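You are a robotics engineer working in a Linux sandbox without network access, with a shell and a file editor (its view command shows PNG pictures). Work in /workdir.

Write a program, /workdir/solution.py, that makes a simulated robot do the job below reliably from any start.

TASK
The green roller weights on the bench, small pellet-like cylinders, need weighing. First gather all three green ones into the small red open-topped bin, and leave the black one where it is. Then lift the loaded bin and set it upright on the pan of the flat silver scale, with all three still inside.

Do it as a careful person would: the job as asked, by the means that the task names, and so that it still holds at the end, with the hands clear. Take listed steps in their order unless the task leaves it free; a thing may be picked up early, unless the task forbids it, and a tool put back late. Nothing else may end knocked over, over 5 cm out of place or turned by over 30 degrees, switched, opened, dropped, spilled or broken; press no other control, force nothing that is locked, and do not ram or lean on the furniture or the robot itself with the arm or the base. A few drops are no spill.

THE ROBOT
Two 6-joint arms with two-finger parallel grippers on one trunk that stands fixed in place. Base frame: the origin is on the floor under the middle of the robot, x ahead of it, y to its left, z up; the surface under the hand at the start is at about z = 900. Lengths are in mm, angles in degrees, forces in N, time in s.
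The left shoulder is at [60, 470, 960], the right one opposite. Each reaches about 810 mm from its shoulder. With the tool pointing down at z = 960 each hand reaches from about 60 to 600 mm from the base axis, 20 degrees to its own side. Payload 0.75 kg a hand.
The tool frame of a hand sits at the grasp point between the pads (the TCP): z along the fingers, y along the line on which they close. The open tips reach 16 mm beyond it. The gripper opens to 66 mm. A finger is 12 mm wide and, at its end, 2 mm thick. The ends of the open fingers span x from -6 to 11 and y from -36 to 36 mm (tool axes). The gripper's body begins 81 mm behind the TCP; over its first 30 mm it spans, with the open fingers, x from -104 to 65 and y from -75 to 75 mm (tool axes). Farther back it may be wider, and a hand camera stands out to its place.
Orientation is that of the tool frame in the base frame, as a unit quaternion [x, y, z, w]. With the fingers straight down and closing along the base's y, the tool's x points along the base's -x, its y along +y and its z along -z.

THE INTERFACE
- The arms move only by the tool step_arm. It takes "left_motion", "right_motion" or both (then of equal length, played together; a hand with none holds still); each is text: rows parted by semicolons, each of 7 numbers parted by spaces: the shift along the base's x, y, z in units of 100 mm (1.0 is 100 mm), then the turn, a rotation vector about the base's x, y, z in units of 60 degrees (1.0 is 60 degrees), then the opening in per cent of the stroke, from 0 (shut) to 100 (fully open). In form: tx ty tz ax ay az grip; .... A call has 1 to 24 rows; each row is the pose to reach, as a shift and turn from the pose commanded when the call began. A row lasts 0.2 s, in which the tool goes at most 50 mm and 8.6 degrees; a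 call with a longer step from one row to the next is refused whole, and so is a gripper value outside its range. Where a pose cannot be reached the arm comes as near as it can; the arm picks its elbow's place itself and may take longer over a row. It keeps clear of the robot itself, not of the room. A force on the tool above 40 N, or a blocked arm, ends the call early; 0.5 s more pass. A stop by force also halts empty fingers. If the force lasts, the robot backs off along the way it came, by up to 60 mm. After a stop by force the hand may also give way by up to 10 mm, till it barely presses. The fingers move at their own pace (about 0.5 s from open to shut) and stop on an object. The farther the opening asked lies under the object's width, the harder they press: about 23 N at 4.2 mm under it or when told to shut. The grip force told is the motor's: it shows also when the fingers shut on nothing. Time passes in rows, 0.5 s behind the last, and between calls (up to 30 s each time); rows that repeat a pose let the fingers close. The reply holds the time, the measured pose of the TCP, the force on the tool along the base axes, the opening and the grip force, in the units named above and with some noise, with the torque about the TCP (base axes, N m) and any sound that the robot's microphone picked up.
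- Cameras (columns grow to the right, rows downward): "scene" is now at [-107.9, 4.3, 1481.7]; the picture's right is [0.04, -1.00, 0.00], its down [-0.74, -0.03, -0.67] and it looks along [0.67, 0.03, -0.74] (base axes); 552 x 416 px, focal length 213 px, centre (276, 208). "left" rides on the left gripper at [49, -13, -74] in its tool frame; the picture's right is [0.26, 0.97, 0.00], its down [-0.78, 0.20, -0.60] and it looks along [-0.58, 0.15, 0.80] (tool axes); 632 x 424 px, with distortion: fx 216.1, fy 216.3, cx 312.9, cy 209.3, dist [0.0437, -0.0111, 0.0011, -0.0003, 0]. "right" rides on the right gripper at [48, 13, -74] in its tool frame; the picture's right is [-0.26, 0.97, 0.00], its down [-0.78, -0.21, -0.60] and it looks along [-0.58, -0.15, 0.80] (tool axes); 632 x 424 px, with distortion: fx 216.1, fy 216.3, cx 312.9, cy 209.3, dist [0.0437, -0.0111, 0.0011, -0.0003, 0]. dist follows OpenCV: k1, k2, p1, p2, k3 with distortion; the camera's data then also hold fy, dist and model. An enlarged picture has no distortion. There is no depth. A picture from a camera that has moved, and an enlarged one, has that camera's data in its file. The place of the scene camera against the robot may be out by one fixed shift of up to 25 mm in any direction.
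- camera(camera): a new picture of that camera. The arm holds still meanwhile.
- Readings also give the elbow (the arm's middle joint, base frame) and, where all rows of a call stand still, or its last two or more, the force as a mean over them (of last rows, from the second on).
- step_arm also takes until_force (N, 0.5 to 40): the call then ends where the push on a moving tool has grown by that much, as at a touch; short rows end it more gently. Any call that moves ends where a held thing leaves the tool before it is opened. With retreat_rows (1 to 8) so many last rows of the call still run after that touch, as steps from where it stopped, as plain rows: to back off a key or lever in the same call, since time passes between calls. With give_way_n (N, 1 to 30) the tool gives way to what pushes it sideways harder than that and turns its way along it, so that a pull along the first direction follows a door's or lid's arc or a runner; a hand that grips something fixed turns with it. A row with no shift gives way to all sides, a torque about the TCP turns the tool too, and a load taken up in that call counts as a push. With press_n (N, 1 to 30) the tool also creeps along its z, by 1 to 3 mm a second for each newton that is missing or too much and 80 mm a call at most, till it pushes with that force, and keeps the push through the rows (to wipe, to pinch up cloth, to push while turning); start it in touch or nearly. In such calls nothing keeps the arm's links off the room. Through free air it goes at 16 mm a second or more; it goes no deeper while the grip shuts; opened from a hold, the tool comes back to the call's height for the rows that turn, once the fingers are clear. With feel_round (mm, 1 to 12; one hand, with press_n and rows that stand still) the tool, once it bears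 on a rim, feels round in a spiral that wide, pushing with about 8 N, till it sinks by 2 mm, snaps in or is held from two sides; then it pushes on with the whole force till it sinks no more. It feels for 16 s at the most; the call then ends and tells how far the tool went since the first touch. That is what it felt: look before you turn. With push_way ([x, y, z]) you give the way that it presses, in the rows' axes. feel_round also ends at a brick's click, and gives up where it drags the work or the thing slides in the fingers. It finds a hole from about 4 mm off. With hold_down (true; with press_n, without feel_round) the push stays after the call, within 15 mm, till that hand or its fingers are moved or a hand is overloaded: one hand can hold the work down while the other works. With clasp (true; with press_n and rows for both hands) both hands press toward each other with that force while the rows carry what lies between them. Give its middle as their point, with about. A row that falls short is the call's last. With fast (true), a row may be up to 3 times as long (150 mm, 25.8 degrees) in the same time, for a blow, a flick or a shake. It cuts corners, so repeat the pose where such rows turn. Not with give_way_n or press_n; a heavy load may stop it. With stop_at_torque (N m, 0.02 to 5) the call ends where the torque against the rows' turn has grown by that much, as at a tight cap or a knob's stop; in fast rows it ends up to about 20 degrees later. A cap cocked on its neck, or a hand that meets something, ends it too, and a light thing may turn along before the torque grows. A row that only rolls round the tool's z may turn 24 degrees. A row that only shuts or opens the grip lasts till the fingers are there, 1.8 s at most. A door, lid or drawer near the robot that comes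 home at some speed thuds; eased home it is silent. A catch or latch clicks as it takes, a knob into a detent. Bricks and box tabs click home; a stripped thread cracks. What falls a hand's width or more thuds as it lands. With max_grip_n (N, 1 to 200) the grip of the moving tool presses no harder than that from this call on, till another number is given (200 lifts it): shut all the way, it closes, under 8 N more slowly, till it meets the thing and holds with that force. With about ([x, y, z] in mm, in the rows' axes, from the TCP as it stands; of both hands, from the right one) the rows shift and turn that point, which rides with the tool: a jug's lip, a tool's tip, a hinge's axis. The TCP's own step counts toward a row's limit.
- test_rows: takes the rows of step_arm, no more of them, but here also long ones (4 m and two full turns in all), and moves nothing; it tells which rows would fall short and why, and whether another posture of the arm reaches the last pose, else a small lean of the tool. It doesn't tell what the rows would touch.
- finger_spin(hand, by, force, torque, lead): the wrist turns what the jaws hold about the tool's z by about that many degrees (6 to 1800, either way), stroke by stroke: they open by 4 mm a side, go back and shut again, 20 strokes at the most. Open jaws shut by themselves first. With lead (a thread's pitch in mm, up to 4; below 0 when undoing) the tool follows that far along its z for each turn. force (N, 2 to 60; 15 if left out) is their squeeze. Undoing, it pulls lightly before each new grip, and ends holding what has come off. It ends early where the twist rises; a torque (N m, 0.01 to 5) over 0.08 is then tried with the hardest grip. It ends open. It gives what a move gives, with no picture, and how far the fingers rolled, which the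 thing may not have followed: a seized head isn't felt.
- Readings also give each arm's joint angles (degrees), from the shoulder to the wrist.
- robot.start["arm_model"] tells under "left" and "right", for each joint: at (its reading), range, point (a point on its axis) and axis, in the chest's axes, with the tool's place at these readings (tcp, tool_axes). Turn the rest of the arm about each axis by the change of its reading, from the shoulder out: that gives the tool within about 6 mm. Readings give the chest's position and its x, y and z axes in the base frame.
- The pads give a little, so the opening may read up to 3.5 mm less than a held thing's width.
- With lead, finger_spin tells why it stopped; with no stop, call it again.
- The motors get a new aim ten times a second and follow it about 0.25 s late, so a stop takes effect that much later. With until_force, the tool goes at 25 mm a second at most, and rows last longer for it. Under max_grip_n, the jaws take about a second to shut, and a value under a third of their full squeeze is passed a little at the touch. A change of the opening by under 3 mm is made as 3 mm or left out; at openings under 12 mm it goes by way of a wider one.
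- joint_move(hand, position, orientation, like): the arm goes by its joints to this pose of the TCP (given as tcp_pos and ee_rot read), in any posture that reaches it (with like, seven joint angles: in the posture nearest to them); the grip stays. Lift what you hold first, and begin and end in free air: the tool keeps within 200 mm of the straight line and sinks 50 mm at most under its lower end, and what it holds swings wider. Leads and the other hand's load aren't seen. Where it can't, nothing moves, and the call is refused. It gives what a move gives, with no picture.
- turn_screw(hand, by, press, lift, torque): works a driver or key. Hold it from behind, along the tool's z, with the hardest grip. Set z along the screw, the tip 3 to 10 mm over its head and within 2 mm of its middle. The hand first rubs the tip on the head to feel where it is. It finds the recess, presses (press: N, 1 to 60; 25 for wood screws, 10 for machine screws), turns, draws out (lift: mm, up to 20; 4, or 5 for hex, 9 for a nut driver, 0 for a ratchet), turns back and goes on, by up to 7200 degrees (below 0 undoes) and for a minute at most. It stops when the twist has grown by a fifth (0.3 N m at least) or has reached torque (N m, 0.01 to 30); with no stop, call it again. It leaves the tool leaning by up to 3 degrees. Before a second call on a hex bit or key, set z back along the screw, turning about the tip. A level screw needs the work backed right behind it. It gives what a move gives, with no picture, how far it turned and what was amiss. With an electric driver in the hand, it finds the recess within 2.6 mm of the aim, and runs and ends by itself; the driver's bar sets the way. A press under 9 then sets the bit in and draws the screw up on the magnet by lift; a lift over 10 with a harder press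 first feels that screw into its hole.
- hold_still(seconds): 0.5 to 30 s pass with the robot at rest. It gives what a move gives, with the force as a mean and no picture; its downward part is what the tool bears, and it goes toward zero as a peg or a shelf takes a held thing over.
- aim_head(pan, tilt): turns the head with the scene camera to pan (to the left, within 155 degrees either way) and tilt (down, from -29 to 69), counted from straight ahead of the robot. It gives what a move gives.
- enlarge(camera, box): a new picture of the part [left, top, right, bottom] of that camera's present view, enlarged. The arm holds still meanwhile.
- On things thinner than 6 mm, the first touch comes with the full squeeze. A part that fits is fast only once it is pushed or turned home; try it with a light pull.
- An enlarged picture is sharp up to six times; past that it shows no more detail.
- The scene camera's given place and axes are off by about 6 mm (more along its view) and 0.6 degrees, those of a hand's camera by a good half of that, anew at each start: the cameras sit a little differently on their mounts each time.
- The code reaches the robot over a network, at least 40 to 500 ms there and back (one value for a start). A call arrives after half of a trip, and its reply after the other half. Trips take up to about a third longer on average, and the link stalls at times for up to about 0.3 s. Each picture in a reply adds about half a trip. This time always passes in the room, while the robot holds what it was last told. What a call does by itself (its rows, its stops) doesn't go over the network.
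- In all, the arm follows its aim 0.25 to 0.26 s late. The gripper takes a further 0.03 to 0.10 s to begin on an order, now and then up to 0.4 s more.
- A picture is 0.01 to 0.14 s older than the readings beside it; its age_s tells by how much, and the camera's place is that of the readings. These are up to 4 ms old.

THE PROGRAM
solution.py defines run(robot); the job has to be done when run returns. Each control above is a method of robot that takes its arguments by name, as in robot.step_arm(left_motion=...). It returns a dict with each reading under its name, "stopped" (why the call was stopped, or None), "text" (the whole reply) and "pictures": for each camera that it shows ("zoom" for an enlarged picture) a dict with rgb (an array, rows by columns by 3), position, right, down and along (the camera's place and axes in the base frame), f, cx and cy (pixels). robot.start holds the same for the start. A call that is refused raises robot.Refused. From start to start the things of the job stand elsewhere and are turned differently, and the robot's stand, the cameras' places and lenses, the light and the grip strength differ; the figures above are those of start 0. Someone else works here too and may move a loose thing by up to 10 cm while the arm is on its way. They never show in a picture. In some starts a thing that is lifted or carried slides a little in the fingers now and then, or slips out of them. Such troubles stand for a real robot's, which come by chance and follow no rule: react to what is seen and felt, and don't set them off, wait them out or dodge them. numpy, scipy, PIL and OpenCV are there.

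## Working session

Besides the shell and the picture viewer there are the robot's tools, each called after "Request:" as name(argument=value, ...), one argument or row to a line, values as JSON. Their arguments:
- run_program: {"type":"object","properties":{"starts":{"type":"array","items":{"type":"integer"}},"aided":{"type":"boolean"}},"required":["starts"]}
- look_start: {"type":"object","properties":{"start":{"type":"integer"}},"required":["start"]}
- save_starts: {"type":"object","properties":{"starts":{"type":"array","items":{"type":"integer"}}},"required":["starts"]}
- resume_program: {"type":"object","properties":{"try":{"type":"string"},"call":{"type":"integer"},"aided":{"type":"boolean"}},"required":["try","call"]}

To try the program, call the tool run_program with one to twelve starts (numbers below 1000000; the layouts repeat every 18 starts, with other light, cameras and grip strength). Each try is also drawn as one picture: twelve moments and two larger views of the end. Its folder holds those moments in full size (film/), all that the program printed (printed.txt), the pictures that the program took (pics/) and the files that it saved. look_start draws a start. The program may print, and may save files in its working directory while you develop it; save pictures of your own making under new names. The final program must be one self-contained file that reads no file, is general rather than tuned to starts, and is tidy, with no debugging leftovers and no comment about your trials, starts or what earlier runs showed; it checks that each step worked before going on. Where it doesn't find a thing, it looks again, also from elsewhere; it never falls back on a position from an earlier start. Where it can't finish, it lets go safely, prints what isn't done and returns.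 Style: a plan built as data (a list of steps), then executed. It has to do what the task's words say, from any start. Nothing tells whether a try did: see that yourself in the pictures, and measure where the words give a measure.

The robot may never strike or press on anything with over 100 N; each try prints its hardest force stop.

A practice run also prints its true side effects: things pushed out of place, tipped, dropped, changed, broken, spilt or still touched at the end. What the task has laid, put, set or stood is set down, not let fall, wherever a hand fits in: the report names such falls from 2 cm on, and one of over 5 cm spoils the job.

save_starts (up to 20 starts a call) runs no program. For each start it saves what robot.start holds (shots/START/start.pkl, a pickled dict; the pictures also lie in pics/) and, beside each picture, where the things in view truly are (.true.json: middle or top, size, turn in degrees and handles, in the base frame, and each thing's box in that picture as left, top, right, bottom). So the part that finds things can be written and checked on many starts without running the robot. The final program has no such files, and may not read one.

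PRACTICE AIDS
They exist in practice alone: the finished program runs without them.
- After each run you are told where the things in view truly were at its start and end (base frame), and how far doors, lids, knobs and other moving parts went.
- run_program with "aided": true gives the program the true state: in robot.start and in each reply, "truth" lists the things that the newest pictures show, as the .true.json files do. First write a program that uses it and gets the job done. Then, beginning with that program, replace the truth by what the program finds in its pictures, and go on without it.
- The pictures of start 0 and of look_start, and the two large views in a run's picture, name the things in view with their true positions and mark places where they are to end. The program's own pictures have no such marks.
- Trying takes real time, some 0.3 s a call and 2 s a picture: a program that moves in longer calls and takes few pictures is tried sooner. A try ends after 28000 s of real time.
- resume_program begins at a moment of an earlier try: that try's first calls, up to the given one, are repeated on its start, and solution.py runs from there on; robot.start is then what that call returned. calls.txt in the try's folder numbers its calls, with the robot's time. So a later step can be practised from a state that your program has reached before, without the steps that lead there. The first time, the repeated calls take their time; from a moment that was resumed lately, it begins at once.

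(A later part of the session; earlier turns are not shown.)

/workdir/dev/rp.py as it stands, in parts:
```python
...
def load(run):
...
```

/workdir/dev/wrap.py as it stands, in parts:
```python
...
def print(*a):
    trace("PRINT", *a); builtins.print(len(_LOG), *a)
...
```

Request:
run_program(
  starts=[36,38,40,41,44,46,47,48,50,51,52,53],
)

```text
start 36: the program ran to its end; ended at 310 s after 175 calls; force stops 0; side effects: none; picture: runs/008_start36/film.png
truly, at the start (base frame, mm): sixteen gram roller weight middle [452.0, -115.0, 909.0], turned 143.0 degrees; parts bin middle [468.0, 72.0, 926.0], turned -91.0 degrees; sixteen gram roller weight middle [365.0, -4.0, 909.0], turned -86.0 degrees; sixteen gram roller weight middle [501.0, -87.0, 909.0], turned 48.0 degrees; parts scale pan top [428.0, 260.0, 918.0], turned -90.0 degrees; worn roller weight middle [340.0, 110.0, 909.0], turned 90.0 degrees; parts scale tare button middle [324.0, 205.0, 919.0], slid to -0.0 (shut 0.0, open 2.0); parts scale middle [410.0, 260.0, 909.0], turned -90.0 degrees; test plug lead middle [606.0, 117.0, 910.0]; test plug middle [630.0, 210.0, 942.0], turned 90.0 degrees; cloth middle [384.0, -454.0, 905.0], its own corners [[425.0, -503.0, 901.0], [428.0, -497.0, 902.0], [431.0, -493.0, 903.0], [424.0, -497.0, 906.0]], 29% lying open
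truly, at the end (base frame, mm): sixteen gram roller weight middle [449.0, 260.0, 930.0], turned -141.0 degrees; parts bin middle [432.0, 260.0, 944.0], turned -91.0 degrees; sixteen gram roller weight middle [417.0, 234.0, 930.0], turned -118.0 degrees; sixteen gram roller weight middle [414.0, 283.0, 930.0], turned 42.0 degrees; parts scale pan top [428.0, 260.0, 918.0], turned -90.0 degrees; cloth middle [384.0, -454.0, 905.0], its own corners [[425.0, -503.0, 901.0], [428.0, -497.0, 902.0], [431.0, -493.0, 903.0], [424.0, -497.0, 906.0]], 29% lying open; parts scale middle [410.0, 260.0, 909.0], turned -90.0 degrees; flat lead battery middle [420.0, 600.0, 959.0], turned -90.0 degrees; worn roller weight middle [340.0, 110.0, 909.0], turned 90.0 degrees; soldering iron lead middle [511.0, -578.0, 906.0]; charging plug lead middle [604.0, 438.0, 910.0]; test plug middle [630.0, 210.0, 942.0], turned 90.0 degrees; charging plug middle [630.0, 530.0, 942.0], turned 90.0 degrees
truly, parts that move: parts scale tare button slides from 0 (shut) to 2 (open) mm: -0 at the start, -0 to -0 on the way, -0 at the end; load key slides from 0 (shut) to 4 (open) mm: -0 at the start, -0 to -0 on the way, -0 at the end; injector fuel head turns from 0 (shut) to 85 (open) degrees: 85 at the start, 85 to 85 on the way, 85 at the end; injector test key slides from 0 (shut) to 4 (open) mm: -0 at the start, -0 to -0 on the way, -0 at the end; charger mode dial turns from 0 (shut) to 120 (open) degrees: 0 at the start, 0 to 0 on the way, 0 at the end
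175 Done: the bin stands on the pan with the three green rollers.

start 38: the program ran to its end; ended at 230 s after 135 calls; force stops 0; side effects: none; picture: runs/008_start38/film.png
truly, at the start (base frame, mm): sixteen gram roller weight middle [453.0, -49.0, 909.0], turned 90.0 degrees; parts bin middle [458.0, 53.0, 926.0], turned -23.0 degrees; sixteen gram roller weight middle [364.0, -64.0, 909.0], turned 91.0 degrees; sixteen gram roller weight middle [329.0, 70.0, 909.0], turned 4.0 degrees; parts scale pan top [428.0, 310.0, 918.0], turned -90.0 degrees; parts scale tare button middle [324.0, 255.0, 919.0], slid to -0.0 (shut 0.0, open 2.0); worn roller weight middle [340.0, 160.0, 909.0], turned 90.0 degrees; parts scale middle [410.0, 310.0, 909.0], turned -90.0 degrees; test plug lead middle [606.0, 167.0, 910.0]; test plug middle [630.0, 260.0, 942.0], turned 90.0 degrees; cloth middle [384.0, -404.0, 905.0], its own corners [[425.0, -453.0, 901.0], [428.0, -447.0, 902.0], [431.0, -443.0, 903.0], [424.0, -447.0, 906.0]], 29% lying open
truly, at the end (base frame, mm): sixteen gram roller weight middle [464.0, 276.0, 932.0], turned -170.0 degrees; parts bin middle [430.0, 312.0, 944.0], turned 0.0 degrees; sixteen gram roller weight middle [452.0, 300.0, 933.0], turned 70.0 degrees; sixteen gram roller weight middle [400.0, 290.0, 933.0], turned -117.0 degrees; parts scale pan top [428.0, 310.0, 918.0], turned -90.0 degrees; cloth middle [384.0, -404.0, 905.0], its own corners [[425.0, -453.0, 901.0], [428.0, -447.0, 902.0], [431.0, -443.0, 903.0], [424.0, -447.0, 906.0]], 29% lying open; parts scale middle [410.0, 310.0, 909.0], turned -90.0 degrees; worn roller weight middle [340.0, 160.0, 909.0], turned 90.0 degrees; flat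 lead battery middle [420.0, 650.0, 959.0], turned -90.0 degrees; soldering iron lead middle [511.0, -528.0, 906.0]; charging plug lead middle [604.0, 488.0, 910.0]; test plug middle [630.0, 260.0, 942.0], turned 90.0 degrees; soldering iron middle [597.0, -644.0, 940.0], turned -90.0 degrees
truly, parts that move: parts scale tare button slides from 0 (shut) to 2 (open) mm: -0 at the start, -0 to -0 on the way, -0 at the end; load key slides from 0 (shut) to 4 (open) mm: -0 at the start, -0 to -0 on the way, -0 at the end; injector fuel head turns from 0 (shut) to 85 (open) degrees: 85 at the start, 85 to 85 on the way, 85 at the end; injector test key slides from 0 (shut) to 4 (open) mm: -0 at the start, -0 to -0 on the way, -0 at the end; charger mode dial turns from 0 (shut) to 120 (open) degrees: 0 at the start, 0 to 0 on the way, 0 at the end
135 Done: the bin stands on the pan with the three green rollers.

start 40: the program ran to its end; ended at 308 s after 161 calls; force stops 0; side effects: none; picture: runs/008_start40/film.png
truly, at the start (base frame, mm): sixteen gram roller weight middle [413.0, -124.0, 909.0], turned 179.0 degrees; parts bin middle [441.0, 107.0, 926.0], turned 100.0 degrees; sixteen gram roller weight middle [331.0, 62.0, 909.0], turned -43.0 degrees; sixteen gram roller weight middle [325.0, 1.0, 909.0], turned 26.0 degrees; parts scale pan top [428.0, 310.0, 918.0], turned -90.0 degrees; worn roller weight middle [340.0, 160.0, 909.0], turned 90.0 degrees; parts scale tare button middle [324.0, 255.0, 919.0], slid to -0.0 (shut 0.0, open 2.0); parts scale middle [410.0, 310.0, 909.0], turned -90.0 degrees; test plug lead middle [606.0, 167.0, 910.0]; test plug middle [630.0, 260.0, 942.0], turned 90.0 degrees; cloth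 middle [384.0, -404.0, 905.0], its own corners [[425.0, -453.0, 901.0], [428.0, -447.0, 902.0], [431.0, -443.0, 903.0], [424.0, -447.0, 906.0]], 29% lying open; load key middle [701.0, 250.0, 934.0], slid to -0.0 (shut 0.0, open 4.0)
truly, at the end (base frame, mm): sixteen gram roller weight middle [422.0, 338.0, 930.0], turned 156.0 degrees; parts bin middle [428.0, 308.0, 944.0], turned 90.0 degrees; sixteen gram roller weight middle [424.0, 284.0, 930.0], turned -92.0 degrees; sixteen gram roller weight middle [456.0, 307.0, 930.0], turned 81.0 degrees; parts scale pan top [428.0, 310.0, 918.0], turned -90.0 degrees; cloth middle [384.0, -404.0, 905.0], its own corners [[425.0, -453.0, 901.0], [428.0, -447.0, 902.0], [431.0, -443.0, 903.0], [424.0, -447.0, 906.0]], 29% lying open; parts scale middle [410.0, 310.0, 909.0], turned -90.0 degrees; worn roller weight middle [340.0, 160.0, 909.0], turned 90.0 degrees; flat lead battery middle [420.0, 650.0, 959.0], turned -90.0 degrees; soldering iron lead middle [511.0, -528.0, 906.0]; charging plug lead middle [604.0, 488.0, 910.0]; test plug middle [630.0, 260.0, 942.0], turned 90.0 degrees; soldering iron middle [597.0, -644.0, 940.0], turned -90.0 degrees
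truly, parts that move: parts scale tare button slides from 0 (shut) to 2 (open) mm: -0 at the start, -0 to -0 on the way, -0 at the end; load key slides from 0 (shut) to 4 (open) mm: -0 at the start, -0 to -0 on the way, -0 at the end; injector fuel head turns from 0 (shut) to 85 (open) degrees: 85 at the start, 85 to 85 on the way, 85 at the end; injector test key slides from 0 (shut) to 4 (open) mm: -0 at the start, -0 to -0 on the way, -0 at the end; charger mode dial turns from 0 (shut) to 120 (open) degrees: 0 at the start, 0 to 0 on the way, 0 at the end
161 Done: the bin stands on the pan with the three green rollers.

start 41: the program ran to its end; ended at 286 s after 185 calls; force stops 2, the hardest at 40 N; side effects: none; picture: runs/008_start41/film.png
truly, at the start (base frame, mm): sixteen gram roller weight middle [501.0, -35.0, 909.0], turned -76.0 degrees; parts bin middle [438.0, 209.0, 926.0], turned 0.0 degrees; sixteen gram roller weight middle [420.0, 22.0, 909.0], turned 89.0 degrees; sixteen gram roller weight middle [459.0, 2.0, 909.0], turned 105.0 degrees; parts scale pan top [428.0, 360.0, 918.0], turned -90.0 degrees; worn roller weight middle [340.0, 210.0, 909.0], turned 90.0 degrees; parts scale tare button middle [324.0, 305.0, 919.0], slid to -0.0 (shut 0.0, open 2.0); cloth middle [384.0, -354.0, 905.0], its own corners [[425.0, -403.0, 901.0], [428.0, -397.0, 902.0], [431.0, -393.0, 903.0], [424.0, -397.0, 906.0]], 29% lying open; parts scale middle [410.0, 360.0, 909.0], turned -90.0 degrees; soldering iron lead middle [511.0, -478.0, 906.0]; soldering iron middle [597.0, -594.0, 940.0], turned -90.0 degrees; test plug lead middle [606.0, 217.0, 910.0]; test plug middle [630.0, 310.0, 942.0], turned 90.0 degrees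; solder reel middle [360.0, -802.0, 937.0], turned -90.0 degrees; wire splice in its holder middle [500.0, -770.0, 935.0], turned -90.0 degrees
truly, at the end (base frame, mm): sixteen gram roller weight middle [412.0, 371.0, 930.0], turned -14.0 degrees; parts bin middle [432.0, 366.0, 944.0], turned 1.0 degrees; sixteen gram roller weight middle [454.0, 370.0, 930.0], turned 148.0 degrees; sixteen gram roller weight middle [432.0, 338.0, 930.0], turned 71.0 degrees; parts scale pan top [428.0, 360.0, 918.0], turned -90.0 degrees; parts scale tare button middle [324.0, 305.0, 919.0], slid to -0.0 (shut 0.0, open 2.0); parts scale middle [410.0, 360.0, 909.0], turned -90.0 degrees; cloth middle [384.0, -354.0, 905.0], its own corners [[425.0, -403.0, 901.0], [428.0, -397.0, 902.0], [431.0, -393.0, 903.0], [424.0, -397.0, 906.0]], 29% lying open; worn roller weight middle [340.0, 210.0, 909.0], turned 90.0 degrees; soldering iron lead middle [511.0, -478.0, 906.0]; test plug middle [630.0, 310.0, 942.0], turned 90.0 degrees; flat lead battery middle [420.0, 700.0, 959.0], turned -90.0 degrees; soldering iron middle [597.0, -594.0, 940.0], turned -90.0 degrees; test plug lead middle [606.0, 217.0, 910.0]; charging plug lead middle [604.0, 538.0, 910.0]
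truly, parts that move: parts scale tare button slides from 0 (shut) to 2 (open) mm: -0 at the start, -0 to -0 on the way, -0 at the end; load key slides from 0 (shut) to 4 (open) mm: -0 at the start, -0 to -0 on the way, -0 at the end; injector fuel head turns from 0 (shut) to 85 (open) degrees: 85 at the start, 85 to 85 on the way, 85 at the end; injector test key slides from 0 (shut) to 4 (open) mm: -0 at the start, -0 to -0 on the way, -0 at the end; charger mode dial turns from 0 (shut) to 120 (open) degrees: 0 at the start, 0 to 0 on the way, 0 at the end
128 set it on the pan: the left arm was stopped: stopped in row 6 (left hand): the force on the tool passed its limit at 40 N (the readings are from after the stop); the commanded pose is now the measured one
137 set down what is held: the left arm was stopped: stopped in row 5 (left hand): the force on the tool passed its limit at 40 N (the readings are from after the stop); the commanded pose is now the measured one
185 Done: the bin stands on the pan with the three green rollers.

start 44: the program ran to its end; ended at 392 s after 189 calls; force stops 0; side effects: none; picture: runs/008_start44/film.png
truly, at the start (base frame, mm): sixteen gram roller weight middle [510.0, -197.0, 909.0], turned -114.0 degrees; parts bin middle [450.0, 42.0, 926.0], turned 118.0 degrees; sixteen gram roller weight middle [308.0, -103.0, 909.0], turned -33.0 degrees; sixteen gram roller weight middle [349.0, -199.0, 909.0], turned 114.0 degrees; parts scale pan top [428.0, 210.0, 918.0], turned -90.0 degrees; parts scale tare button middle [324.0, 155.0, 919.0], slid to -0.0 (shut 0.0, open 2.0); worn roller weight middle [340.0, 60.0, 909.0], turned 90.0 degrees; parts scale middle [410.0, 210.0, 909.0],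 turned -90.0 degrees; test plug lead middle [606.0, 67.0, 910.0]; cloth middle [384.0, -504.0, 905.0], its own corners [[425.0, -553.0, 901.0], [428.0, -547.0, 902.0], [431.0, -543.0, 903.0], [424.0, -547.0, 906.0]], 29% lying open; test plug middle [630.0, 160.0, 942.0], turned 90.0 degrees; injector fuel head middle [735.0, -200.0, 1172.0], turned to 85.0 degrees (shut 0.0, open 85.0); injector test key middle [700.0, -300.0, 949.0], slid to -0.0 (shut 0.0, open 4.0)
truly, at the end (base frame, mm): sixteen gram roller weight middle [415.0, 233.0, 930.0], turned -118.0 degrees; parts bin middle [426.0, 206.0, 944.0], turned 90.0 degrees; sixteen gram roller weight middle [439.0, 174.0, 930.0], turned -49.0 degrees; sixteen gram roller weight middle [442.0, 209.0, 930.0], turned 116.0 degrees; parts scale pan top [428.0, 210.0, 918.0], turned -90.0 degrees; cloth middle [384.0, -504.0, 905.0], its own corners [[425.0, -553.0, 901.0], [428.0, -547.0, 902.0], [431.0, -543.0, 903.0], [424.0, -547.0, 906.0]], 29% lying open; flat lead battery middle [420.0, 550.0, 959.0], turned -90.0 degrees; parts scale middle [410.0, 210.0, 909.0], turned -90.0 degrees; worn roller weight middle [340.0, 60.0, 909.0], turned 90.0 degrees; charging plug lead middle [604.0, 388.0, 910.0]; charging plug middle [630.0, 480.0, 942.0], turned 90.0 degrees; soldering iron lead middle [511.0, -628.0, 906.0]; charger mode dial middle [690.0, 430.0, 969.0], turned to 0.0 degrees (shut 0.0, open 120.0)
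truly, parts that move: parts scale tare button slides from 0 (shut) to 2 (open) mm: -0 at the start, -0 to -0 on the way, -0 at the end; injector fuel head turns from 0 (shut) to 85 (open) degrees: 85 at the start, 85 to 85 on the way, 85 at the end; injector test key slides from 0 (shut) to 4 (open) mm: -0 at the start, -0 to -0 on the way, -0 at the end; charger mode dial turns from 0 (shut) to 120 (open) degrees: 0 at the start, 0 to 0 on the way, 0 at the end; load key slides from 0 (shut) to 4 (open) mm: -0 at the start, -0 to -0 on the way, -0 at the end
153 lift the bin: the fingers do not hold the bin
189 Done: the bin stands on the pan with the three green rollers.

start 46: the program ran to its end; ended at 263 s after 154 calls; force stops 0; side effects: none; picture: runs/008_start46/film.png
truly, at the start (base frame, mm): sixteen gram roller weight middle [539.0, -57.0, 909.0], turned -49.0 degrees; parts bin middle [438.0, 134.0, 926.0], turned 55.0 degrees; sixteen gram roller weight middle [350.0, 9.0, 909.0], turned 87.0 degrees; sixteen gram roller weight middle [312.0, -109.0, 909.0], turned -34.0 degrees; parts scale pan top [428.0, 310.0, 918.0], turned -90.0 degrees; parts scale tare button middle [324.0, 255.0, 919.0], slid to -0.0 (shut 0.0, open 2.0); worn roller weight middle [340.0, 160.0, 909.0], turned 90.0 degrees; parts scale middle [410.0, 310.0, 909.0], turned -90.0 degrees; cloth middle [384.0, -404.0, 905.0], its own corners [[426.0, -453.0, 901.0], [428.0, -446.0, 902.0], [431.0, -443.0, 903.0], [425.0, -446.0, 906.0]], 29% lying open; soldering iron lead middle [511.0, -527.0, 906.0]; solder reel middle [360.0, -852.0, 937.0], turned -90.0 degrees; soldering iron middle [598.0, -644.0, 940.0], turned -90.0 degrees; wire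 splice in its holder middle [500.0, -820.0, 935.0], turned -90.0 degrees; test plug lead middle [606.0, 167.0, 910.0]; test plug middle [630.0, 260.0, 942.0], turned 90.0 degrees
truly, at the end (base frame, mm): sixteen gram roller weight middle [412.0, 312.0, 930.0], turned 20.0 degrees; parts bin middle [434.0, 312.0, 944.0], turned 90.0 degrees; sixteen gram roller weight middle [460.0, 312.0, 930.0], turned 145.0 degrees; sixteen gram roller weight middle [442.0, 334.0, 930.0], turned 122.0 degrees; parts scale pan top [428.0, 310.0, 918.0], turned -90.0 degrees; cloth middle [384.0, -404.0, 905.0], its own corners [[426.0, -453.0, 901.0], [428.0, -446.0, 902.0], [431.0, -443.0, 903.0], [425.0, -446.0, 906.0]], 29% lying open; parts scale middle [410.0, 310.0, 909.0], turned -90.0 degrees; worn roller weight middle [340.0, 160.0, 909.0], turned 90.0 degrees; flat lead battery middle [420.0, 650.0, 959.0], turned -90.0 degrees; soldering iron lead middle [511.0, -527.0, 906.0]; charging plug lead middle [604.0, 488.0, 910.0]; test plug middle [630.0, 260.0, 942.0], turned 90.0 degrees; soldering iron middle [598.0, -644.0, 940.0], turned -90.0 degrees; test plug lead middle [606.0, 167.0, 910.0]; charging plug middle [630.0, 580.0, 942.0], turned 90.0 degrees
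truly, parts that move: parts scale tare button slides from 0 (shut) to 2 (open) mm: -0 at the start, -0 to -0 on the way, -0 at the end; load key slides from 0 (shut) to 4 (open) mm: -0 at the start, -0 to -0 on the way, -0 at the end; injector fuel head turns from 0 (shut) to 85 (open) degrees: 85 at the start, 85 to 85 on the way, 85 at the end; injector test key slides from 0 (shut) to 4 (open) mm: -0 at the start, -0 to -0 on the way, -0 at the end; charger mode dial turns from 0 (shut) to 120 (open) degrees: 0 at the start, 0 to 0 on the way, 0 at the end
154 Done: the bin stands on the pan with the three green rollers.

start 47: the program ran to its end; ended at 235 s after 138 calls; force stops 1, the hardest at 40 N; side effects: none; picture: runs/008_start47/film.png
truly, at the start (base frame, mm): sixteen gram roller weight middle [352.0, 66.0, 909.0], turned -94.0 degrees; parts bin middle [549.0, 78.0, 926.0], turned -43.0 degrees; sixteen gram roller weight middle [398.0, 114.0, 909.0], turned 1.0 degrees; sixteen gram roller weight middle [407.0, 72.0, 909.0], turned -118.0 degrees; parts scale pan top [478.0, 360.0, 918.0], turned -90.0 degrees; parts scale tare button middle [374.0, 305.0, 919.0], slid to -0.0 (shut 0.0, open 2.0); worn roller weight middle [390.0, 210.0, 909.0], turned 90.0 degrees; parts scale middle [460.0, 360.0, 909.0], turned -90.0 degrees; cloth middle [434.0, -354.0, 905.0], its own corners [[475.0, -403.0, 901.0], [478.0, -397.0, 902.0], [481.0, -393.0, 903.0], [474.0, -397.0, 906.0]], 29% lying open; soldering iron lead middle [561.0, -478.0, 906.0]; soldering iron middle [647.0, -594.0, 940.0], turned -90.0 degrees; test plug lead middle [656.0, 217.0, 910.0]; test plug middle [680.0, 310.0, 942.0], turned 90.0 degrees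; solder reel middle [410.0, -802.0, 937.0], turned -90.0 degrees
truly, at the end (base frame, mm): sixteen gram roller weight middle [506.0, 348.0, 930.0], turned -40.0 degrees; parts bin middle [479.0, 360.0, 944.0], turned 1.0 degrees; sixteen gram roller weight middle [483.0, 363.0, 930.0], turned 48.0 degrees; sixteen gram roller weight middle [458.0, 344.0, 930.0], turned -73.0 degrees; parts scale pan top [478.0, 360.0, 918.0], turned -90.0 degrees; cloth middle [434.0, -354.0, 905.0], its own corners [[475.0, -403.0, 901.0], [478.0, -397.0, 902.0], [481.0, -393.0, 903.0], [474.0, -397.0, 906.0]], 29% lying open; parts scale middle [460.0, 360.0, 909.0], turned -90.0 degrees; worn roller weight middle [390.0, 210.0, 909.0], turned 90.0 degrees; soldering iron lead middle [561.0, -478.0, 906.0]; flat lead battery middle [470.0, 700.0, 959.0], turned -90.0 degrees; soldering iron middle [647.0, -594.0, 940.0], turned -90.0 degrees; test plug middle [680.0, 310.0, 942.0], turned 90.0 degrees
truly, parts that move: parts scale tare button slides from 0 (shut) to 2 (open) mm: -0 at the start, -0 to -0 on the way, -0 at the end; load key slides from 0 (shut) to 4 (open) mm: -0 at the start, -0 to -0 on the way, -0 at the end; injector fuel head turns from 0 (shut) to 85 (open) degrees: 85 at the start, 85 to 85 on the way, 85 at the end; injector test key slides from 0 (shut) to 4 (open) mm: -0 at the start, -0 to -0 on the way, -0 at the end; charger mode dial turns from 0 (shut) to 120 (open) degrees: 0 at the start, 0 to 0 on the way, 0 at the end
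138 Done: the bin stands on the pan with the three green rollers.

start 48: the program ran to its end; ended at 291 s after 162 calls; force stops 0; side effects: none; picture: runs/008_start48/film.png
truly, at the start (base frame, mm): sixteen gram roller weight middle [432.0, -122.0, 909.0], turned 65.0 degrees; parts bin middle [463.0, 88.0, 926.0], turned -104.0 degrees; sixteen gram roller weight middle [388.0, -73.0, 909.0], turned -7.0 degrees; sixteen gram roller weight middle [388.0, -27.0, 909.0], turned -170.0 degrees; parts scale pan top [428.0, 260.0, 918.0], turned -90.0 degrees; parts scale tare button middle [324.0, 205.0, 919.0], slid to -0.0 (shut 0.0, open 2.0); worn roller weight middle [340.0, 110.0, 909.0], turned 90.0 degrees; parts scale middle [410.0, 260.0, 909.0], turned -90.0 degrees; test plug lead middle [606.0, 117.0, 910.0]; test plug middle [630.0, 210.0, 942.0], turned 90.0 degrees; cloth middle [384.0, -454.0, 905.0], its own corners [[425.0, -503.0, 901.0], [428.0, -497.0, 902.0], [431.0, -493.0, 903.0], [424.0, -497.0, 906.0]], 29% lying open
truly, at the end (base frame, mm): sixteen gram roller weight middle [399.0, 262.0, 930.0], turned 139.0 degrees; parts bin middle [431.0, 257.0, 944.0], turned -92.0 degrees; sixteen gram roller weight middle [422.0, 227.0, 930.0], turned -37.0 degrees; sixteen gram roller weight middle [440.0, 257.0, 930.0], turned -115.0 degrees; parts scale pan top [428.0, 260.0, 918.0], turned -90.0 degrees; cloth middle [384.0, -454.0, 905.0], its own corners [[425.0, -503.0, 901.0], [428.0, -497.0, 902.0], [431.0, -493.0, 903.0], [424.0, -497.0, 906.0]], 29% lying open; parts scale tare button middle [324.0, 205.0, 919.0], slid to -0.0 (shut 0.0, open 2.0); parts scale middle [410.0, 260.0, 909.0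], turned -90.0 degrees; flat lead battery middle [420.0, 600.0, 959.0], turned -90.0 degrees; worn roller weight middle [340.0, 110.0, 909.0], turned 90.0 degrees; soldering iron lead middle [511.0, -578.0, 906.0]; charging plug lead middle [604.0, 438.0, 910.0]; charging plug middle [630.0, 530.0, 942.0], turned 90.0 degrees; test plug middle [630.0, 210.0, 942.0], turned 90.0 degrees
truly, parts that move: parts scale tare button slides from 0 (shut) to 2 (open) mm: -0 at the start, -0 to -0 on the way, -0 at the end; load key slides from 0 (shut) to 4 (open) mm: -0 at the start, -0 to -0 on the way, -0 at the end; injector fuel head turns from 0 (shut) to 85 (open) degrees: 85 at the start, 85 to 85 on the way, 85 at the end; charger mode dial turns from 0 (shut) to 120 (open) degrees: 0 at the start, 0 to 0 on the way, 0 at the end; injector test key slides from 0 (shut) to 4 (open) mm: -0 at the start, -0 to -0 on the way, -0 at the end
162 Done: the bin stands on the pan with the three green rollers.

start 50: the program ran to its end; ended at 404 s after 226 calls; force stops 0; side effects: none; picture: runs/008_start50/film.png
truly, at the start (base frame, mm): sixteen gram roller weight middle [513.0, -56.0, 909.0], turned -141.0 degrees; parts bin middle [500.0, 136.0, 926.0], turned -142.0 degrees; sixteen gram roller weight middle [388.0, 72.0, 909.0], turned 21.0 degrees; sixteen gram roller weight middle [466.0, -104.0, 909.0], turned -169.0 degrees; parts scale pan top [478.0, 310.0, 918.0], turned -90.0 degrees; parts scale tare button middle [374.0, 255.0, 919.0], slid to -0.0 (shut 0.0, open 2.0); worn roller weight middle [390.0, 160.0, 909.0], turned 90.0 degrees; parts scale middle [460.0, 310.0, 909.0], turned -90.0 degrees; cloth middle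 [434.0, -404.0, 905.0], its own corners [[475.0, -453.0, 901.0], [478.0, -447.0, 902.0], [481.0, -443.0, 903.0], [474.0, -447.0, 906.0]], 29% lying open; solder reel middle [410.0, -852.0, 937.0], turned -90.0 degrees; soldering iron lead middle [561.0, -528.0, 906.0]; soldering iron middle [647.0, -644.0, 940.0], turned -90.0 degrees; wire splice in its holder middle [550.0, -820.0, 935.0], turned -90.0 degrees; test plug lead middle [656.0, 167.0, 910.0]; test plug middle [680.0, 260.0, 942.0], turned 90.0 degrees
truly, at the end (base frame, mm): sixteen gram roller weight middle [424.0, 355.0, 930.0], turned 160.0 degrees; parts bin middle [454.0, 348.0, 944.0], turned -86.0 degrees; sixteen gram roller weight middle [424.0, 332.0, 930.0], turned -69.0 degrees; sixteen gram roller weight middle [430.0, 311.0, 930.0], turned -129.0 degrees; parts scale pan top [474.0, 344.0, 918.0], turned -83.0 degrees; parts scale tare button middle [378.0, 276.0, 919.0], slid to -0.0 (shut 0.0, open 2.0); cloth middle [434.0, -404.0, 905.0], its own corners [[475.0, -453.0, 901.0], [478.0, -447.0, 902.0], [481.0, -443.0, 903.0], [474.0, -447.0, 906.0]], 29% lying open; parts scale middle [456.0, 341.0, 909.0], turned -83.0 degrees; worn roller weight middle [390.0, 160.0, 909.0], turned 90.0 degrees; flat lead battery middle [470.0, 650.0, 959.0], turned -90.0 degrees; soldering iron lead middle [561.0, -528.0, 906.0]; charging plug lead middle [654.0, 488.0, 910.0]
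truly, parts that move: parts scale tare button slides from 0 (shut) to 2 (open) mm: -0 at the start, -0 to -0 on the way, -0 at the end; load key slides from 0 (shut) to 4 (open) mm: -0 at the start, -0 to -0 on the way, -0 at the end; injector fuel head turns from 0 (shut) to 85 (open) degrees: 85 at the start, 85 to 85 on the way, 85 at the end; injector test key slides from 0 (shut) to 4 (open) mm: -0 at the start, -0 to -0 on the way, -0 at the end; charger mode dial turns from 0 (shut) to 120 (open) degrees: 0 at the start, 0 to 0 on the way, 0 at the end
156 set it on the pan: the fingers do not hold the bin
189 pick up a roller: the roller is not where it was
226 Done: the bin stands on the pan with the three green rollers.

start 51: the program ran to its end; ended at 278 s after 151 calls; force stops 0; side effects: none; picture: runs/008_start51/film.png
truly, at the start (base frame, mm): sixteen gram roller weight middle [426.0, -12.0, 909.0], turned 139.0 degrees; parts bin middle [472.0, 93.0, 926.0], turned -166.0 degrees; sixteen gram roller weight middle [331.0, 81.0, 909.0], turned -173.0 degrees; sixteen gram roller weight middle [510.0, -8.0, 909.0], turned -69.0 degrees; parts scale pan top [428.0, 310.0, 918.0], turned -90.0 degrees; parts scale tare button middle [324.0, 255.0, 919.0], slid to -0.0 (shut 0.0, open 2.0); worn roller weight middle [340.0, 160.0, 909.0], turned 90.0 degrees; cloth middle [384.0, -404.0, 905.0], its own corners [[425.0, -453.0, 901.0], [428.0, -447.0, 902.0], [431.0, -443.0, 903.0], [424.0, -447.0, 906.0]], 29% lying open; parts scale middle [410.0, 310.0, 909.0], turned -90.0 degrees; soldering iron lead middle [511.0, -528.0, 906.0]; soldering iron middle [597.0, -644.0, 940.0], turned -90.0 degrees; test plug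 lead middle [606.0, 167.0, 910.0]; test plug middle [630.0, 260.0, 942.0], turned 90.0 degrees
truly, at the end (base frame, mm): sixteen gram roller weight middle [404.0, 306.0, 930.0], turned -139.0 degrees; parts bin middle [432.0, 305.0, 944.0], turned -90.0 degrees; sixteen gram roller weight middle [438.0, 309.0, 930.0], turned -42.0 degrees; sixteen gram roller weight middle [419.0, 275.0, 930.0], turned 87.0 degrees; parts scale pan top [428.0, 310.0, 918.0], turned -90.0 degrees; cloth middle [384.0, -404.0, 905.0], its own corners [[425.0, -453.0, 901.0], [428.0, -447.0, 902.0], [431.0, -443.0, 903.0], [424.0, -447.0, 906.0]], 29% lying open; parts scale middle [410.0, 310.0, 909.0], turned -90.0 degrees; worn roller weight middle [340.0, 160.0, 909.0], turned 90.0 degrees; flat lead battery middle [420.0, 650.0, 959.0], turned -90.0 degrees; soldering iron lead middle [511.0, -528.0, 906.0]; charging plug lead middle [604.0, 488.0, 910.0]; test plug middle [630.0, 260.0, 942.0], turned 90.0 degrees; soldering iron middle [597.0, -644.0, 940.0], turned -90.0 degrees; test plug lead middle [606.0, 167.0, 910.0]; charging plug middle [630.0, 580.0, 942.0], turned 90.0 degrees
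truly, parts that move: parts scale tare button slides from 0 (shut) to 2 (open) mm: -0 at the start, -0 to -0 on the way, -0 at the end; load key slides from 0 (shut) to 4 (open) mm: -0 at the start, -0 to -0 on the way, -0 at the end; injector fuel head turns from 0 (shut) to 85 (open) degrees: 85 at the start, 85 to 85 on the way, 85 at the end; injector test key slides from 0 (shut) to 4 (open) mm: -0 at the start, -0 to -0 on the way, -0 at the end; charger mode dial turns from 0 (shut) to 120 (open) degrees: 0 at the start, 0 to 0 on the way, 0 at the end
151 Done: the bin stands on the pan with the three green rollers.

start 52: the program ran to its end; ended at 269 s after 149 calls; force stops 0; side effects: none; picture: runs/008_start52/film.png
truly, at the start (base frame, mm): sixteen gram roller weight middle [467.0, -125.0, 909.0], turned 84.0 degrees; parts bin middle [511.0, 90.0, 926.0], turned -160.0 degrees; sixteen gram roller weight middle [403.0, -66.0, 909.0], turned 41.0 degrees; sixteen gram roller weight middle [352.0, 9.0, 909.0], turned -5.0 degrees; parts scale pan top [478.0, 260.0, 918.0], turned -90.0 degrees; parts scale tare button middle [374.0, 205.0, 919.0], slid to -0.0 (shut 0.0, open 2.0); worn roller weight middle [390.0, 110.0, 909.0], turned 90.0 degrees; parts scale middle [460.0, 260.0, 909.0], turned -90.0 degrees
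truly, at the end (base frame, mm): sixteen gram roller weight middle [443.0, 257.0, 930.0], turned -58.0 degrees; parts bin middle [478.0, 259.0, 944.0], turned -91.0 degrees; sixteen gram roller weight middle [443.0, 277.0, 933.0], turned -8.0 degrees; sixteen gram roller weight middle [460.0, 226.0, 930.0], turned 178.0 degrees; parts scale pan top [478.0, 260.0, 918.0], turned -90.0 degrees; cloth middle [434.0, -454.0, 905.0], its own corners [[475.0, -503.0, 901.0], [478.0, -497.0, 902.0], [481.0, -493.0, 903.0], [474.0, -497.0, 906.0]], 29% lying open; parts scale middle [460.0, 260.0, 909.0], turned -90.0 degrees; flat lead battery middle [470.0, 600.0, 959.0], turned -90.0 degrees; worn roller weight middle [390.0, 110.0, 909.0], turned 90.0 degrees; soldering iron lead middle [561.0, -578.0, 906.0]; charging plug lead middle [654.0, 438.0, 910.0]
truly, parts that move: parts scale tare button slides from 0 (shut) to 2 (open) mm: -0 at the start, -0 to -0 on the way, -0 at the end; load key slides from 0 (shut) to 4 (open) mm: -0 at the start, -0 to -0 on the way, -0 at the end; injector fuel head turns from 0 (shut) to 85 (open) degrees: 85 at the start, 85 to 85 on the way, 85 at the end; charger mode dial turns from 0 (shut) to 120 (open) degrees: 0 at the start, 0 to 0 on the way, 0 at the end; injector test key slides from 0 (shut) to 4 (open) mm: -0 at the start, -0 to -0 on the way, -0 at the end
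149 Done: the bin stands on the pan with the three green rollers.

start 53: the program ran to its end; ended at 271 s after 155 calls; force stops 0; side effects: none; picture: runs/008_start53/film.png
truly, at the start (base frame, mm): sixteen gram roller weight middle [559.0, -152.0, 909.0], turned 142.0 degrees; parts bin middle [478.0, -13.0, 926.0], turned 8.0 degrees; sixteen gram roller weight middle [451.0, -178.0, 909.0], turned 46.0 degrees; sixteen gram roller weight middle [397.0, -191.0, 909.0], turned 49.0 degrees; parts scale pan top [478.0, 160.0, 918.0], turned -90.0 degrees; parts scale tare button middle [374.0, 105.0, 919.0], slid to -0.0 (shut 0.0, open 2.0); worn roller weight middle [390.0, 10.0, 909.0], turned 90.0 degrees; parts scale middle [460.0, 160.0, 909.0], turned -90.0 degrees; cloth middle [434.0, -554.0, 905.0], its own corners [[475.0, -603.0, 901.0], [478.0, -597.0, 902.0], [481.0, -593.0, 903.0], [474.0, -597.0, 906.0]], 29% lying open; soldering iron lead middle [561.0, -678.0, 906.0]; solder reel middle [410.0, -1002.0, 937.0], turned -90.0 degrees
truly, at the end (base frame, mm): sixteen gram roller weight middle [460.0, 137.0, 930.0], turned -163.0 degrees; parts bin middle [467.0, 162.0, 944.0], turned 1.0 degrees; sixteen gram roller weight middle [456.0, 164.0, 930.0], turned 11.0 degrees; sixteen gram roller weight middle [494.0, 156.0, 930.0], turned 12.0 degrees; parts scale pan top [478.0, 160.0, 918.0], turned -90.0 degrees; flat lead battery middle [470.0, 500.0, 959.0], turned -90.0 degrees; cloth middle [434.0, -554.0, 905.0], its own corners [[475.0, -603.0, 901.0], [478.0, -597.0, 902.0], [481.0, -593.0, 903.0], [474.0, -597.0, 906.0]], 29% lying open; parts scale tare button middle [374.0, 105.0, 919.0],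 slid to -0.0 (shut 0.0, open 2.0); parts scale middle [460.0, 160.0, 909.0], turned -90.0 degrees; charging plug lead middle [654.0, 338.0, 910.0]; worn roller weight middle [390.0, 10.0, 909.0], turned 90.0 degrees
truly, parts that move: parts scale tare button slides from 0 (shut) to 2 (open) mm: -0 at the start, -0 to -0 on the way, -0 at the end; load key slides from 0 (shut) to 4 (open) mm: -0 at the start, -0 to -0 on the way, -0 at the end; injector fuel head turns from 0 (shut) to 85 (open) degrees: 85 at the start, 85 to 85 on the way, 85 at the end; injector test key slides from 0 (shut) to 4 (open) mm: -0 at the start, -0 to -0 on the way, -0 at the end; charger mode dial turns from 0 (shut) to 120 (open) degrees: 0 at the start, 0 to 0 on the way, 0 at the end
116 lift the bin: the fingers do not hold the bin
155 Done: the bin stands on the pan with the three green rollers.
```

```bash
cd /workdir
cat runs/008_start50/trace.txt | cut -c1-190 | awk '$1>=143' | grep -v "move . \[2[78]"
```

```text
143     move l [472.1 176.3 1005.0] [-0.52 -0.83 1.2] [-0.10 0.02 -0.20] [2.1 0.60] -75.22 
144     move l [486.7 148.5 1032.4] [2.5 1.7 -1.6] [0.30 0.06 0.31] [0.00 0.60] -39.83 
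145   hand bin left [489.2 151.0 1031.0] [494.4 134.6 891.5] [-1.6 -6.9 -5.9] [-0.96 -0.26 -1.8] 0.91
145   hand greens ([483.7 162.9 903.5] 0.74 False True) ([462.9 125.5 903.5] 0.75 False True) ([504.2 127.0 903.5] 0.65 False True)
145 lift the bin
146     move l [454.3 106.6 1006.5] [-0.68 0.42 3.1] [-0.03 0.24 0.62] [2.2 0.00] -44.85 
147   hand bin left [453.4 108.0 1009.7] [491.3 140.1 895.7] [-3.1 5.5 4.2] [-0.15 -0.16 -0.06] 0.94
148     move l [455.3 107.6 975.7] [-0.39 -1.8 -2.2] [-0.06 0.11 0.33] [0.00 0.00] -51.13 
149   hand bin left [454.7 106.7 973.4] [491.7 140.1 895.5] [0.39 0.07 -0.18] [-0.44 -0.19 0.25] 0.92
150     move l [460.0 102.8 940.0] [-0.97 -0.63 -0.12] [-0.20 0.04 -0.26] [0.00 0.00] -54.21 
151   gripped 2.00
152     move l [459.0 101.9 981.6] [0.85 -1.7 -1.5] [-0.14 -0.06 -0.26] [2.3 0.60] -47.35 
153   held bin [489.5 135.8 935.6] [-3.2 -3.0 -0.38] [-0.26 -0.79 -0.44] 0.95 [0.66 0.72]
153 set it on the pan
154   scale again [0.69 -4.6 0.00] 0.01
155     move l [461.3 274.9 987.0] [-0.02 -4.5 12.1] [-0.90 -1.6 -1.3] [1.9 0.00] -76.48 
156   held bin [458.3 315.3 953.8] [-0.14 -0.58 0.04] [0.20 0.57 -2.8] 1.06 [0.13 0.13]
156 PRINT set it on the pan: the fingers do not hold the bin
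156 set down what is held
158     move l [461.3 273.5 1048.5] [0.14 0.76 -8.2] [0.36 0.92 0.08] [1.9 0.60] -68.51 
159     move l [461.3 273.5 1048.5] [-0.02 0.54 -2.3] [0.10 0.36 0.06] [1.9 0.60] -68.06 
160     move l [461.3 274.1 1046.2] [0.10 -0.10 0.50] [0.00 0.00 -0.00] [1.9 0.60] -67.93 
160 take stock
163   scale [431.4 357.1 918.0] [7.8 0.59]
164   scene bin [523.7 344.1 918.4] [54.7 14.0 0.76]
164   greens ([494.1 359.4 932.9] 0.21 True) ([490.6 343.1 932.9] 0.76 True)
165     move l [535.2 341.0 1053.4] [-0.09 1.1 -1.4] [-0.08 0.12 -0.65] [0.00 0.60] -37.61 
166   hand bin left [534.8 342.8 1052.5] [473.5 281.8 922.4] [-50.1 -62.3 4.0] [-0.47 0.73 30.9] 0.70
167     move l [532.9 351.8 1053.4] [0.34 0.38 -2.9] [0.37 0.35 0.28] [2.0 0.00] -39.60 
168   hand bin left [533.4 352.4 1050.2] [462.7 338.7 918.0] [-61.0 -5.4 -0.36] [12.3 14.3 -151.1] 0.85
168   hand greens
170     move l [466.2 327.3 1053.0] [-1.7 0.31 2.3] [-0.29 1.1 0.52] [1.8 0.00] -59.88 
171   hand bin left [464.8 328.6 1055.4] [531.8 311.4 918.0] [69.1 -27.4 -0.06] [-0.13 -0.72 179.5] 0.66
172     move l [544.3 335.5 1053.0] [0.73 -2.6 0.22] [0.33 -0.41 -0.45] [0.00 0.60] -31.56 
173   hand bin left [544.9 333.7 1053.4] [465.9 280.4 916.6] [3.2 -58.4 -1.5] [0.05 0.14 180.0] 0.94
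173   hand greens
174     move l [400.1 79.9 1035.5] [1.00 0.91 0.17] [-0.32 0.16 0.40] [0.00 0.60] -38.86 
175   hand greens
176     move l [503.1 102.3 1031.0] [-2.4 -1.4 -1.9] [0.50 0.50 -0.60] [0.00 0.60] -38.71 
177   hand greens
179     move r [400.1 -79.9 1035.5] [-0.05 -1.5 -2.5] [-0.11 0.32 -0.18] [0.00 0.60] -39.55 
180   hand greens
181     move r [503.1 -102.3 1031.0] [-2.7 2.8 -1.6] [-0.30 -0.12 0.53] [0.00 0.60] -39.68 
182   hand greens
184     move l [410.2 253.7 1035.0] [-3.3 1.5 -1.1] [0.22 0.41 -0.02] [0.00 0.60] -70.50 
185   hand greens ([489.1 339.6 929.5] 0.43 True False)
186     move l [530.2 259.9 1035.5] [1.1 -2.5 -0.76] [-0.12 -0.22 -0.33] [0.00 0.60] -39.53 
187   hand greens ([553.0 355.1 911.5] 0.94 True False) ([567.0 334.9 911.5] 0.95 True False) ([580.2 315.8 911.5] 0.72 True False)
187   first slot 6.98
187 pick up a roller
187   pick merit 1.59
188     move l [577.0 319.0 1005.0] [0.74 -1.2 -0.47] [-0.19 0.31 0.42] [0.00 0.60] -33.58 
189 PRINT pick up a roller: the roller is not where it was
189 set down what is held
191     move l [578.0 317.8 1054.4] [-0.14 0.35 -1.4] [0.18 0.00 -0.57] [2.3 0.60] -31.61 
192     move l [577.9 318.1 1053.0] [0.01 0.10 0.90] [0.11 -0.05 0.01] [2.3 0.60] -31.35 
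192 take stock
195   scale [432.8 348.3 918.0] [8.1 0.74]
196   scene bin [593.0 356.2 924.4] [-74.5 2.3 0.95]
196   greens ([610.0 329.5 912.0] 0.29 False) ([597.6 374.6 912.0] 0.34 False)
197     move l [581.7 358.7 1035.0] [-2.9 -0.23 -1.3] [0.09 0.30 -0.33] [0.00 0.60] -41.12 
198   hand bin left [578.8 359.1 1033.5] [626.7 360.7 897.0] [33.6 4.4 -3.0] [-2.4 2.2 2.8] 0.92
198   hand greens ([613.6 319.5 909.0] 0.80 False True) ([595.9 361.9 909.0] 0.74 False True) ([601.9 338.7 909.0] 0.56 False True)
199     move l [601.6 336.4 1028.0] [1.8 0.54 -0.38] [-0.06 -0.06 0.06] [0.00 0.60] -29.62 
200   hand bin left [603.4 336.7 1027.4] [628.0 360.0 896.6] [1.3 -0.66 -0.43] [-0.71 0.11 0.56] 0.91
200   hand greens ([602.7 337.5 908.6] 0.83 False True) ([615.0 318.5 908.6] 0.63 False True) ([597.1 359.2 908.6] 0.68 False True)
200 lift the bin
201     move l [599.7 401.6 1011.6] [-0.96 -0.67 0.18] [0.19 0.09 0.62] [2.3 0.00] -46.64 
202   hand bin left [598.5 401.4 1011.6] [630.8 359.4 899.4] [2.9 -0.63 2.7] [-2.4 -0.33 -0.45] 0.92
203     move l [611.9 404.2 978.8] [-0.78 -0.13 0.48] [-0.17 0.32 -0.25] [0.00 0.00] -47.88 
204   hand bin left [611.1 404.3 979.0] [630.5 359.3 898.9] [-0.33 -0.04 -0.45] [-2.3 -0.57 0.11] 0.95
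205     move l [620.3 407.1 943.6] [-0.48 -1.6 0.82] [-0.08 -0.26 -0.32] [0.00 0.00] -50.79 
206   gripped 2.00
207     move l [620.4 405.5 985.4] [0.70 1.1 -2.2] [0.21 -0.10 -0.01] [2.4 0.60] -44.48 
208   held bin [633.4 358.9 922.5] [1.3 -1.7 -15.0] [-1.5 0.43 -1.3] 1.43 [0.86 0.95]
208 set it on the pan
209   scale again [-0.70 0.04 0.00] 0.01
210     move l [445.2 398.5 1003.7] [-2.1 0.38 3.0] [-0.38 0.06 0.49] [1.6 0.00] -92.86 
211   held bin [448.1 351.5 945.0] [-0.09 0.16 -0.16] [0.36 0.05 -0.04] 0.23 [0.97 0.98]
212     move l [445.2 398.5 991.7] [0.45 0.34 2.5] [0.21 -0.35 -0.22] [0.00 0.00] -94.47 
213   held bin [450.4 352.1 932.3] [-0.00 0.32 -0.04] [0.54 -0.06 0.09] 0.88 [0.97 0.97]
214     move l [445.2 398.5 976.7] [-0.20 -0.85 1.4] [-0.10 -0.50 -0.25] [0.00 0.00] -96.91 
216     move l [445.0 397.6 1028.2] [1.3 -0.81 -2.7] [0.01 0.49 0.18] [1.6 0.60] -89.24 
217     move l [446.3 396.8 1025.5] [0.00 -0.01 0.38] [-0.11 -0.12 -0.02] [1.6 0.60] -89.30 
218     move l [461.4 347.3 1053.0] [0.82 1.4 0.01] [-0.10 -0.22 0.29] [0.00 0.60] -64.16 
219   hand bin left [462.2 349.3 1053.1] [445.5 349.4 914.7] [-4.4 -1.5 -3.3] [-0.02 0.76 1.1] 0.93
219   hand greens ([415.1 353.8 926.7] 1.09 False True) ([417.0 331.2 926.7] 1.00 False True) ([424.9 309.5 926.7] 0.82 False True)
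219 take stock
222   scale [432.8 348.4 918.0] [8.1 0.56]
223   scene bin [431.7 358.8 927.0] [-86.1 0.82 0.97]
223   greens ([408.0 344.3 930.0] 0.37 False) ([408.0 368.4 930.0] 0.52 False)
224     move l [443.2 355.3 1053.0] [-3.4 -1.2 -0.51] [-0.17 0.03 -0.40] [0.00 0.60] -70.40 
225   hand bin left [439.6 354.6 1052.4] [446.1 351.2 914.3] [14.4 -7.5 -3.7] [0.19 -1.0 5.0] 0.95
225   hand greens ([417.4 331.9 926.3] 0.95 False True) ([415.9 354.7 926.3] 0.87 False True) ([425.1 311.0 926.3] 0.69 False True)
225 take the hands clear
226 PRINT Done: the bin stands on the pan with the three green rollers.
```

```bash
cd /workdir && python3 dev/rp.py m1.png 3 0.8 008_start50:149,153,154,156,164,196,208,211,223; grep "calibrated\|  scale \[" runs/008_start50/trace.txt | head -3; python3 - <<'E'
import sys; sys.path.insert(0,'/workdir/dev')
from rp import *
s,log,n=load('008_start50')
for i in range(150,160):
    name,k,r=log[i]
    if name=='step_arm': print(i,r['left_tcp_pos'],r['left_contact_force'],r['left_ft_torque'],r['left_grip_width'],r['left_grasp_force'],[l for l in r['text'].split('\n') if 'sound' in l or 'heard' in l or 'left the' in l], r['stopped'])
E
```

```text
6   scale [448.1 312.2 918.0] [-0.06 0.94]
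25 calibrated [-23.0 1.5 16.1] [492.2 136.4 900.0] -141.57 [0.45 0.37 -0.72 -0.39 1.6 -4.1] [1.3 0.09 -0.46 -3.2 1.4 -0.12]
27   scale [437.6 325.3 918.0] [0.13 0.83]
150 [463.1, 94.5, 941.6] [0.9, -0.9, 5.6] [0.38, 0.24, 0.04] 31.2 0.0 [] None
151 [463.0, 94.2, 941.3] [3.6, -2.2, 9.0] [0.44, 0.43, 0.07] 2.0 32.7 [] None
152 [463.7, 92.7, 981.8] [-0.2, 0.6, -9.2] [-0.31, -0.35, -0.01] 2.0 33.3 [] None
155 [467.9, 264.2, 1001.6] [14.2, -9.8, 8.9] [0.23, 0.14, -0.08] 2.1 33.0 [] None
157 [467.9, 267.3, 1000.9] [3.7, -1.8, 0.7] [-0.3, -0.32, -0.06] 30.2 0.0 [] None
158 [467.9, 268.3, 1042.6] [-0.7, -0.3, -7.8] [-0.21, -0.37, 0.03] 30.2 0.1 [] None
159 [467.7, 268.1, 1048.6] [3.8, -1.3, -5.5] [-0.11, -0.01, -0.01] 30.2 0.0 [] None
```

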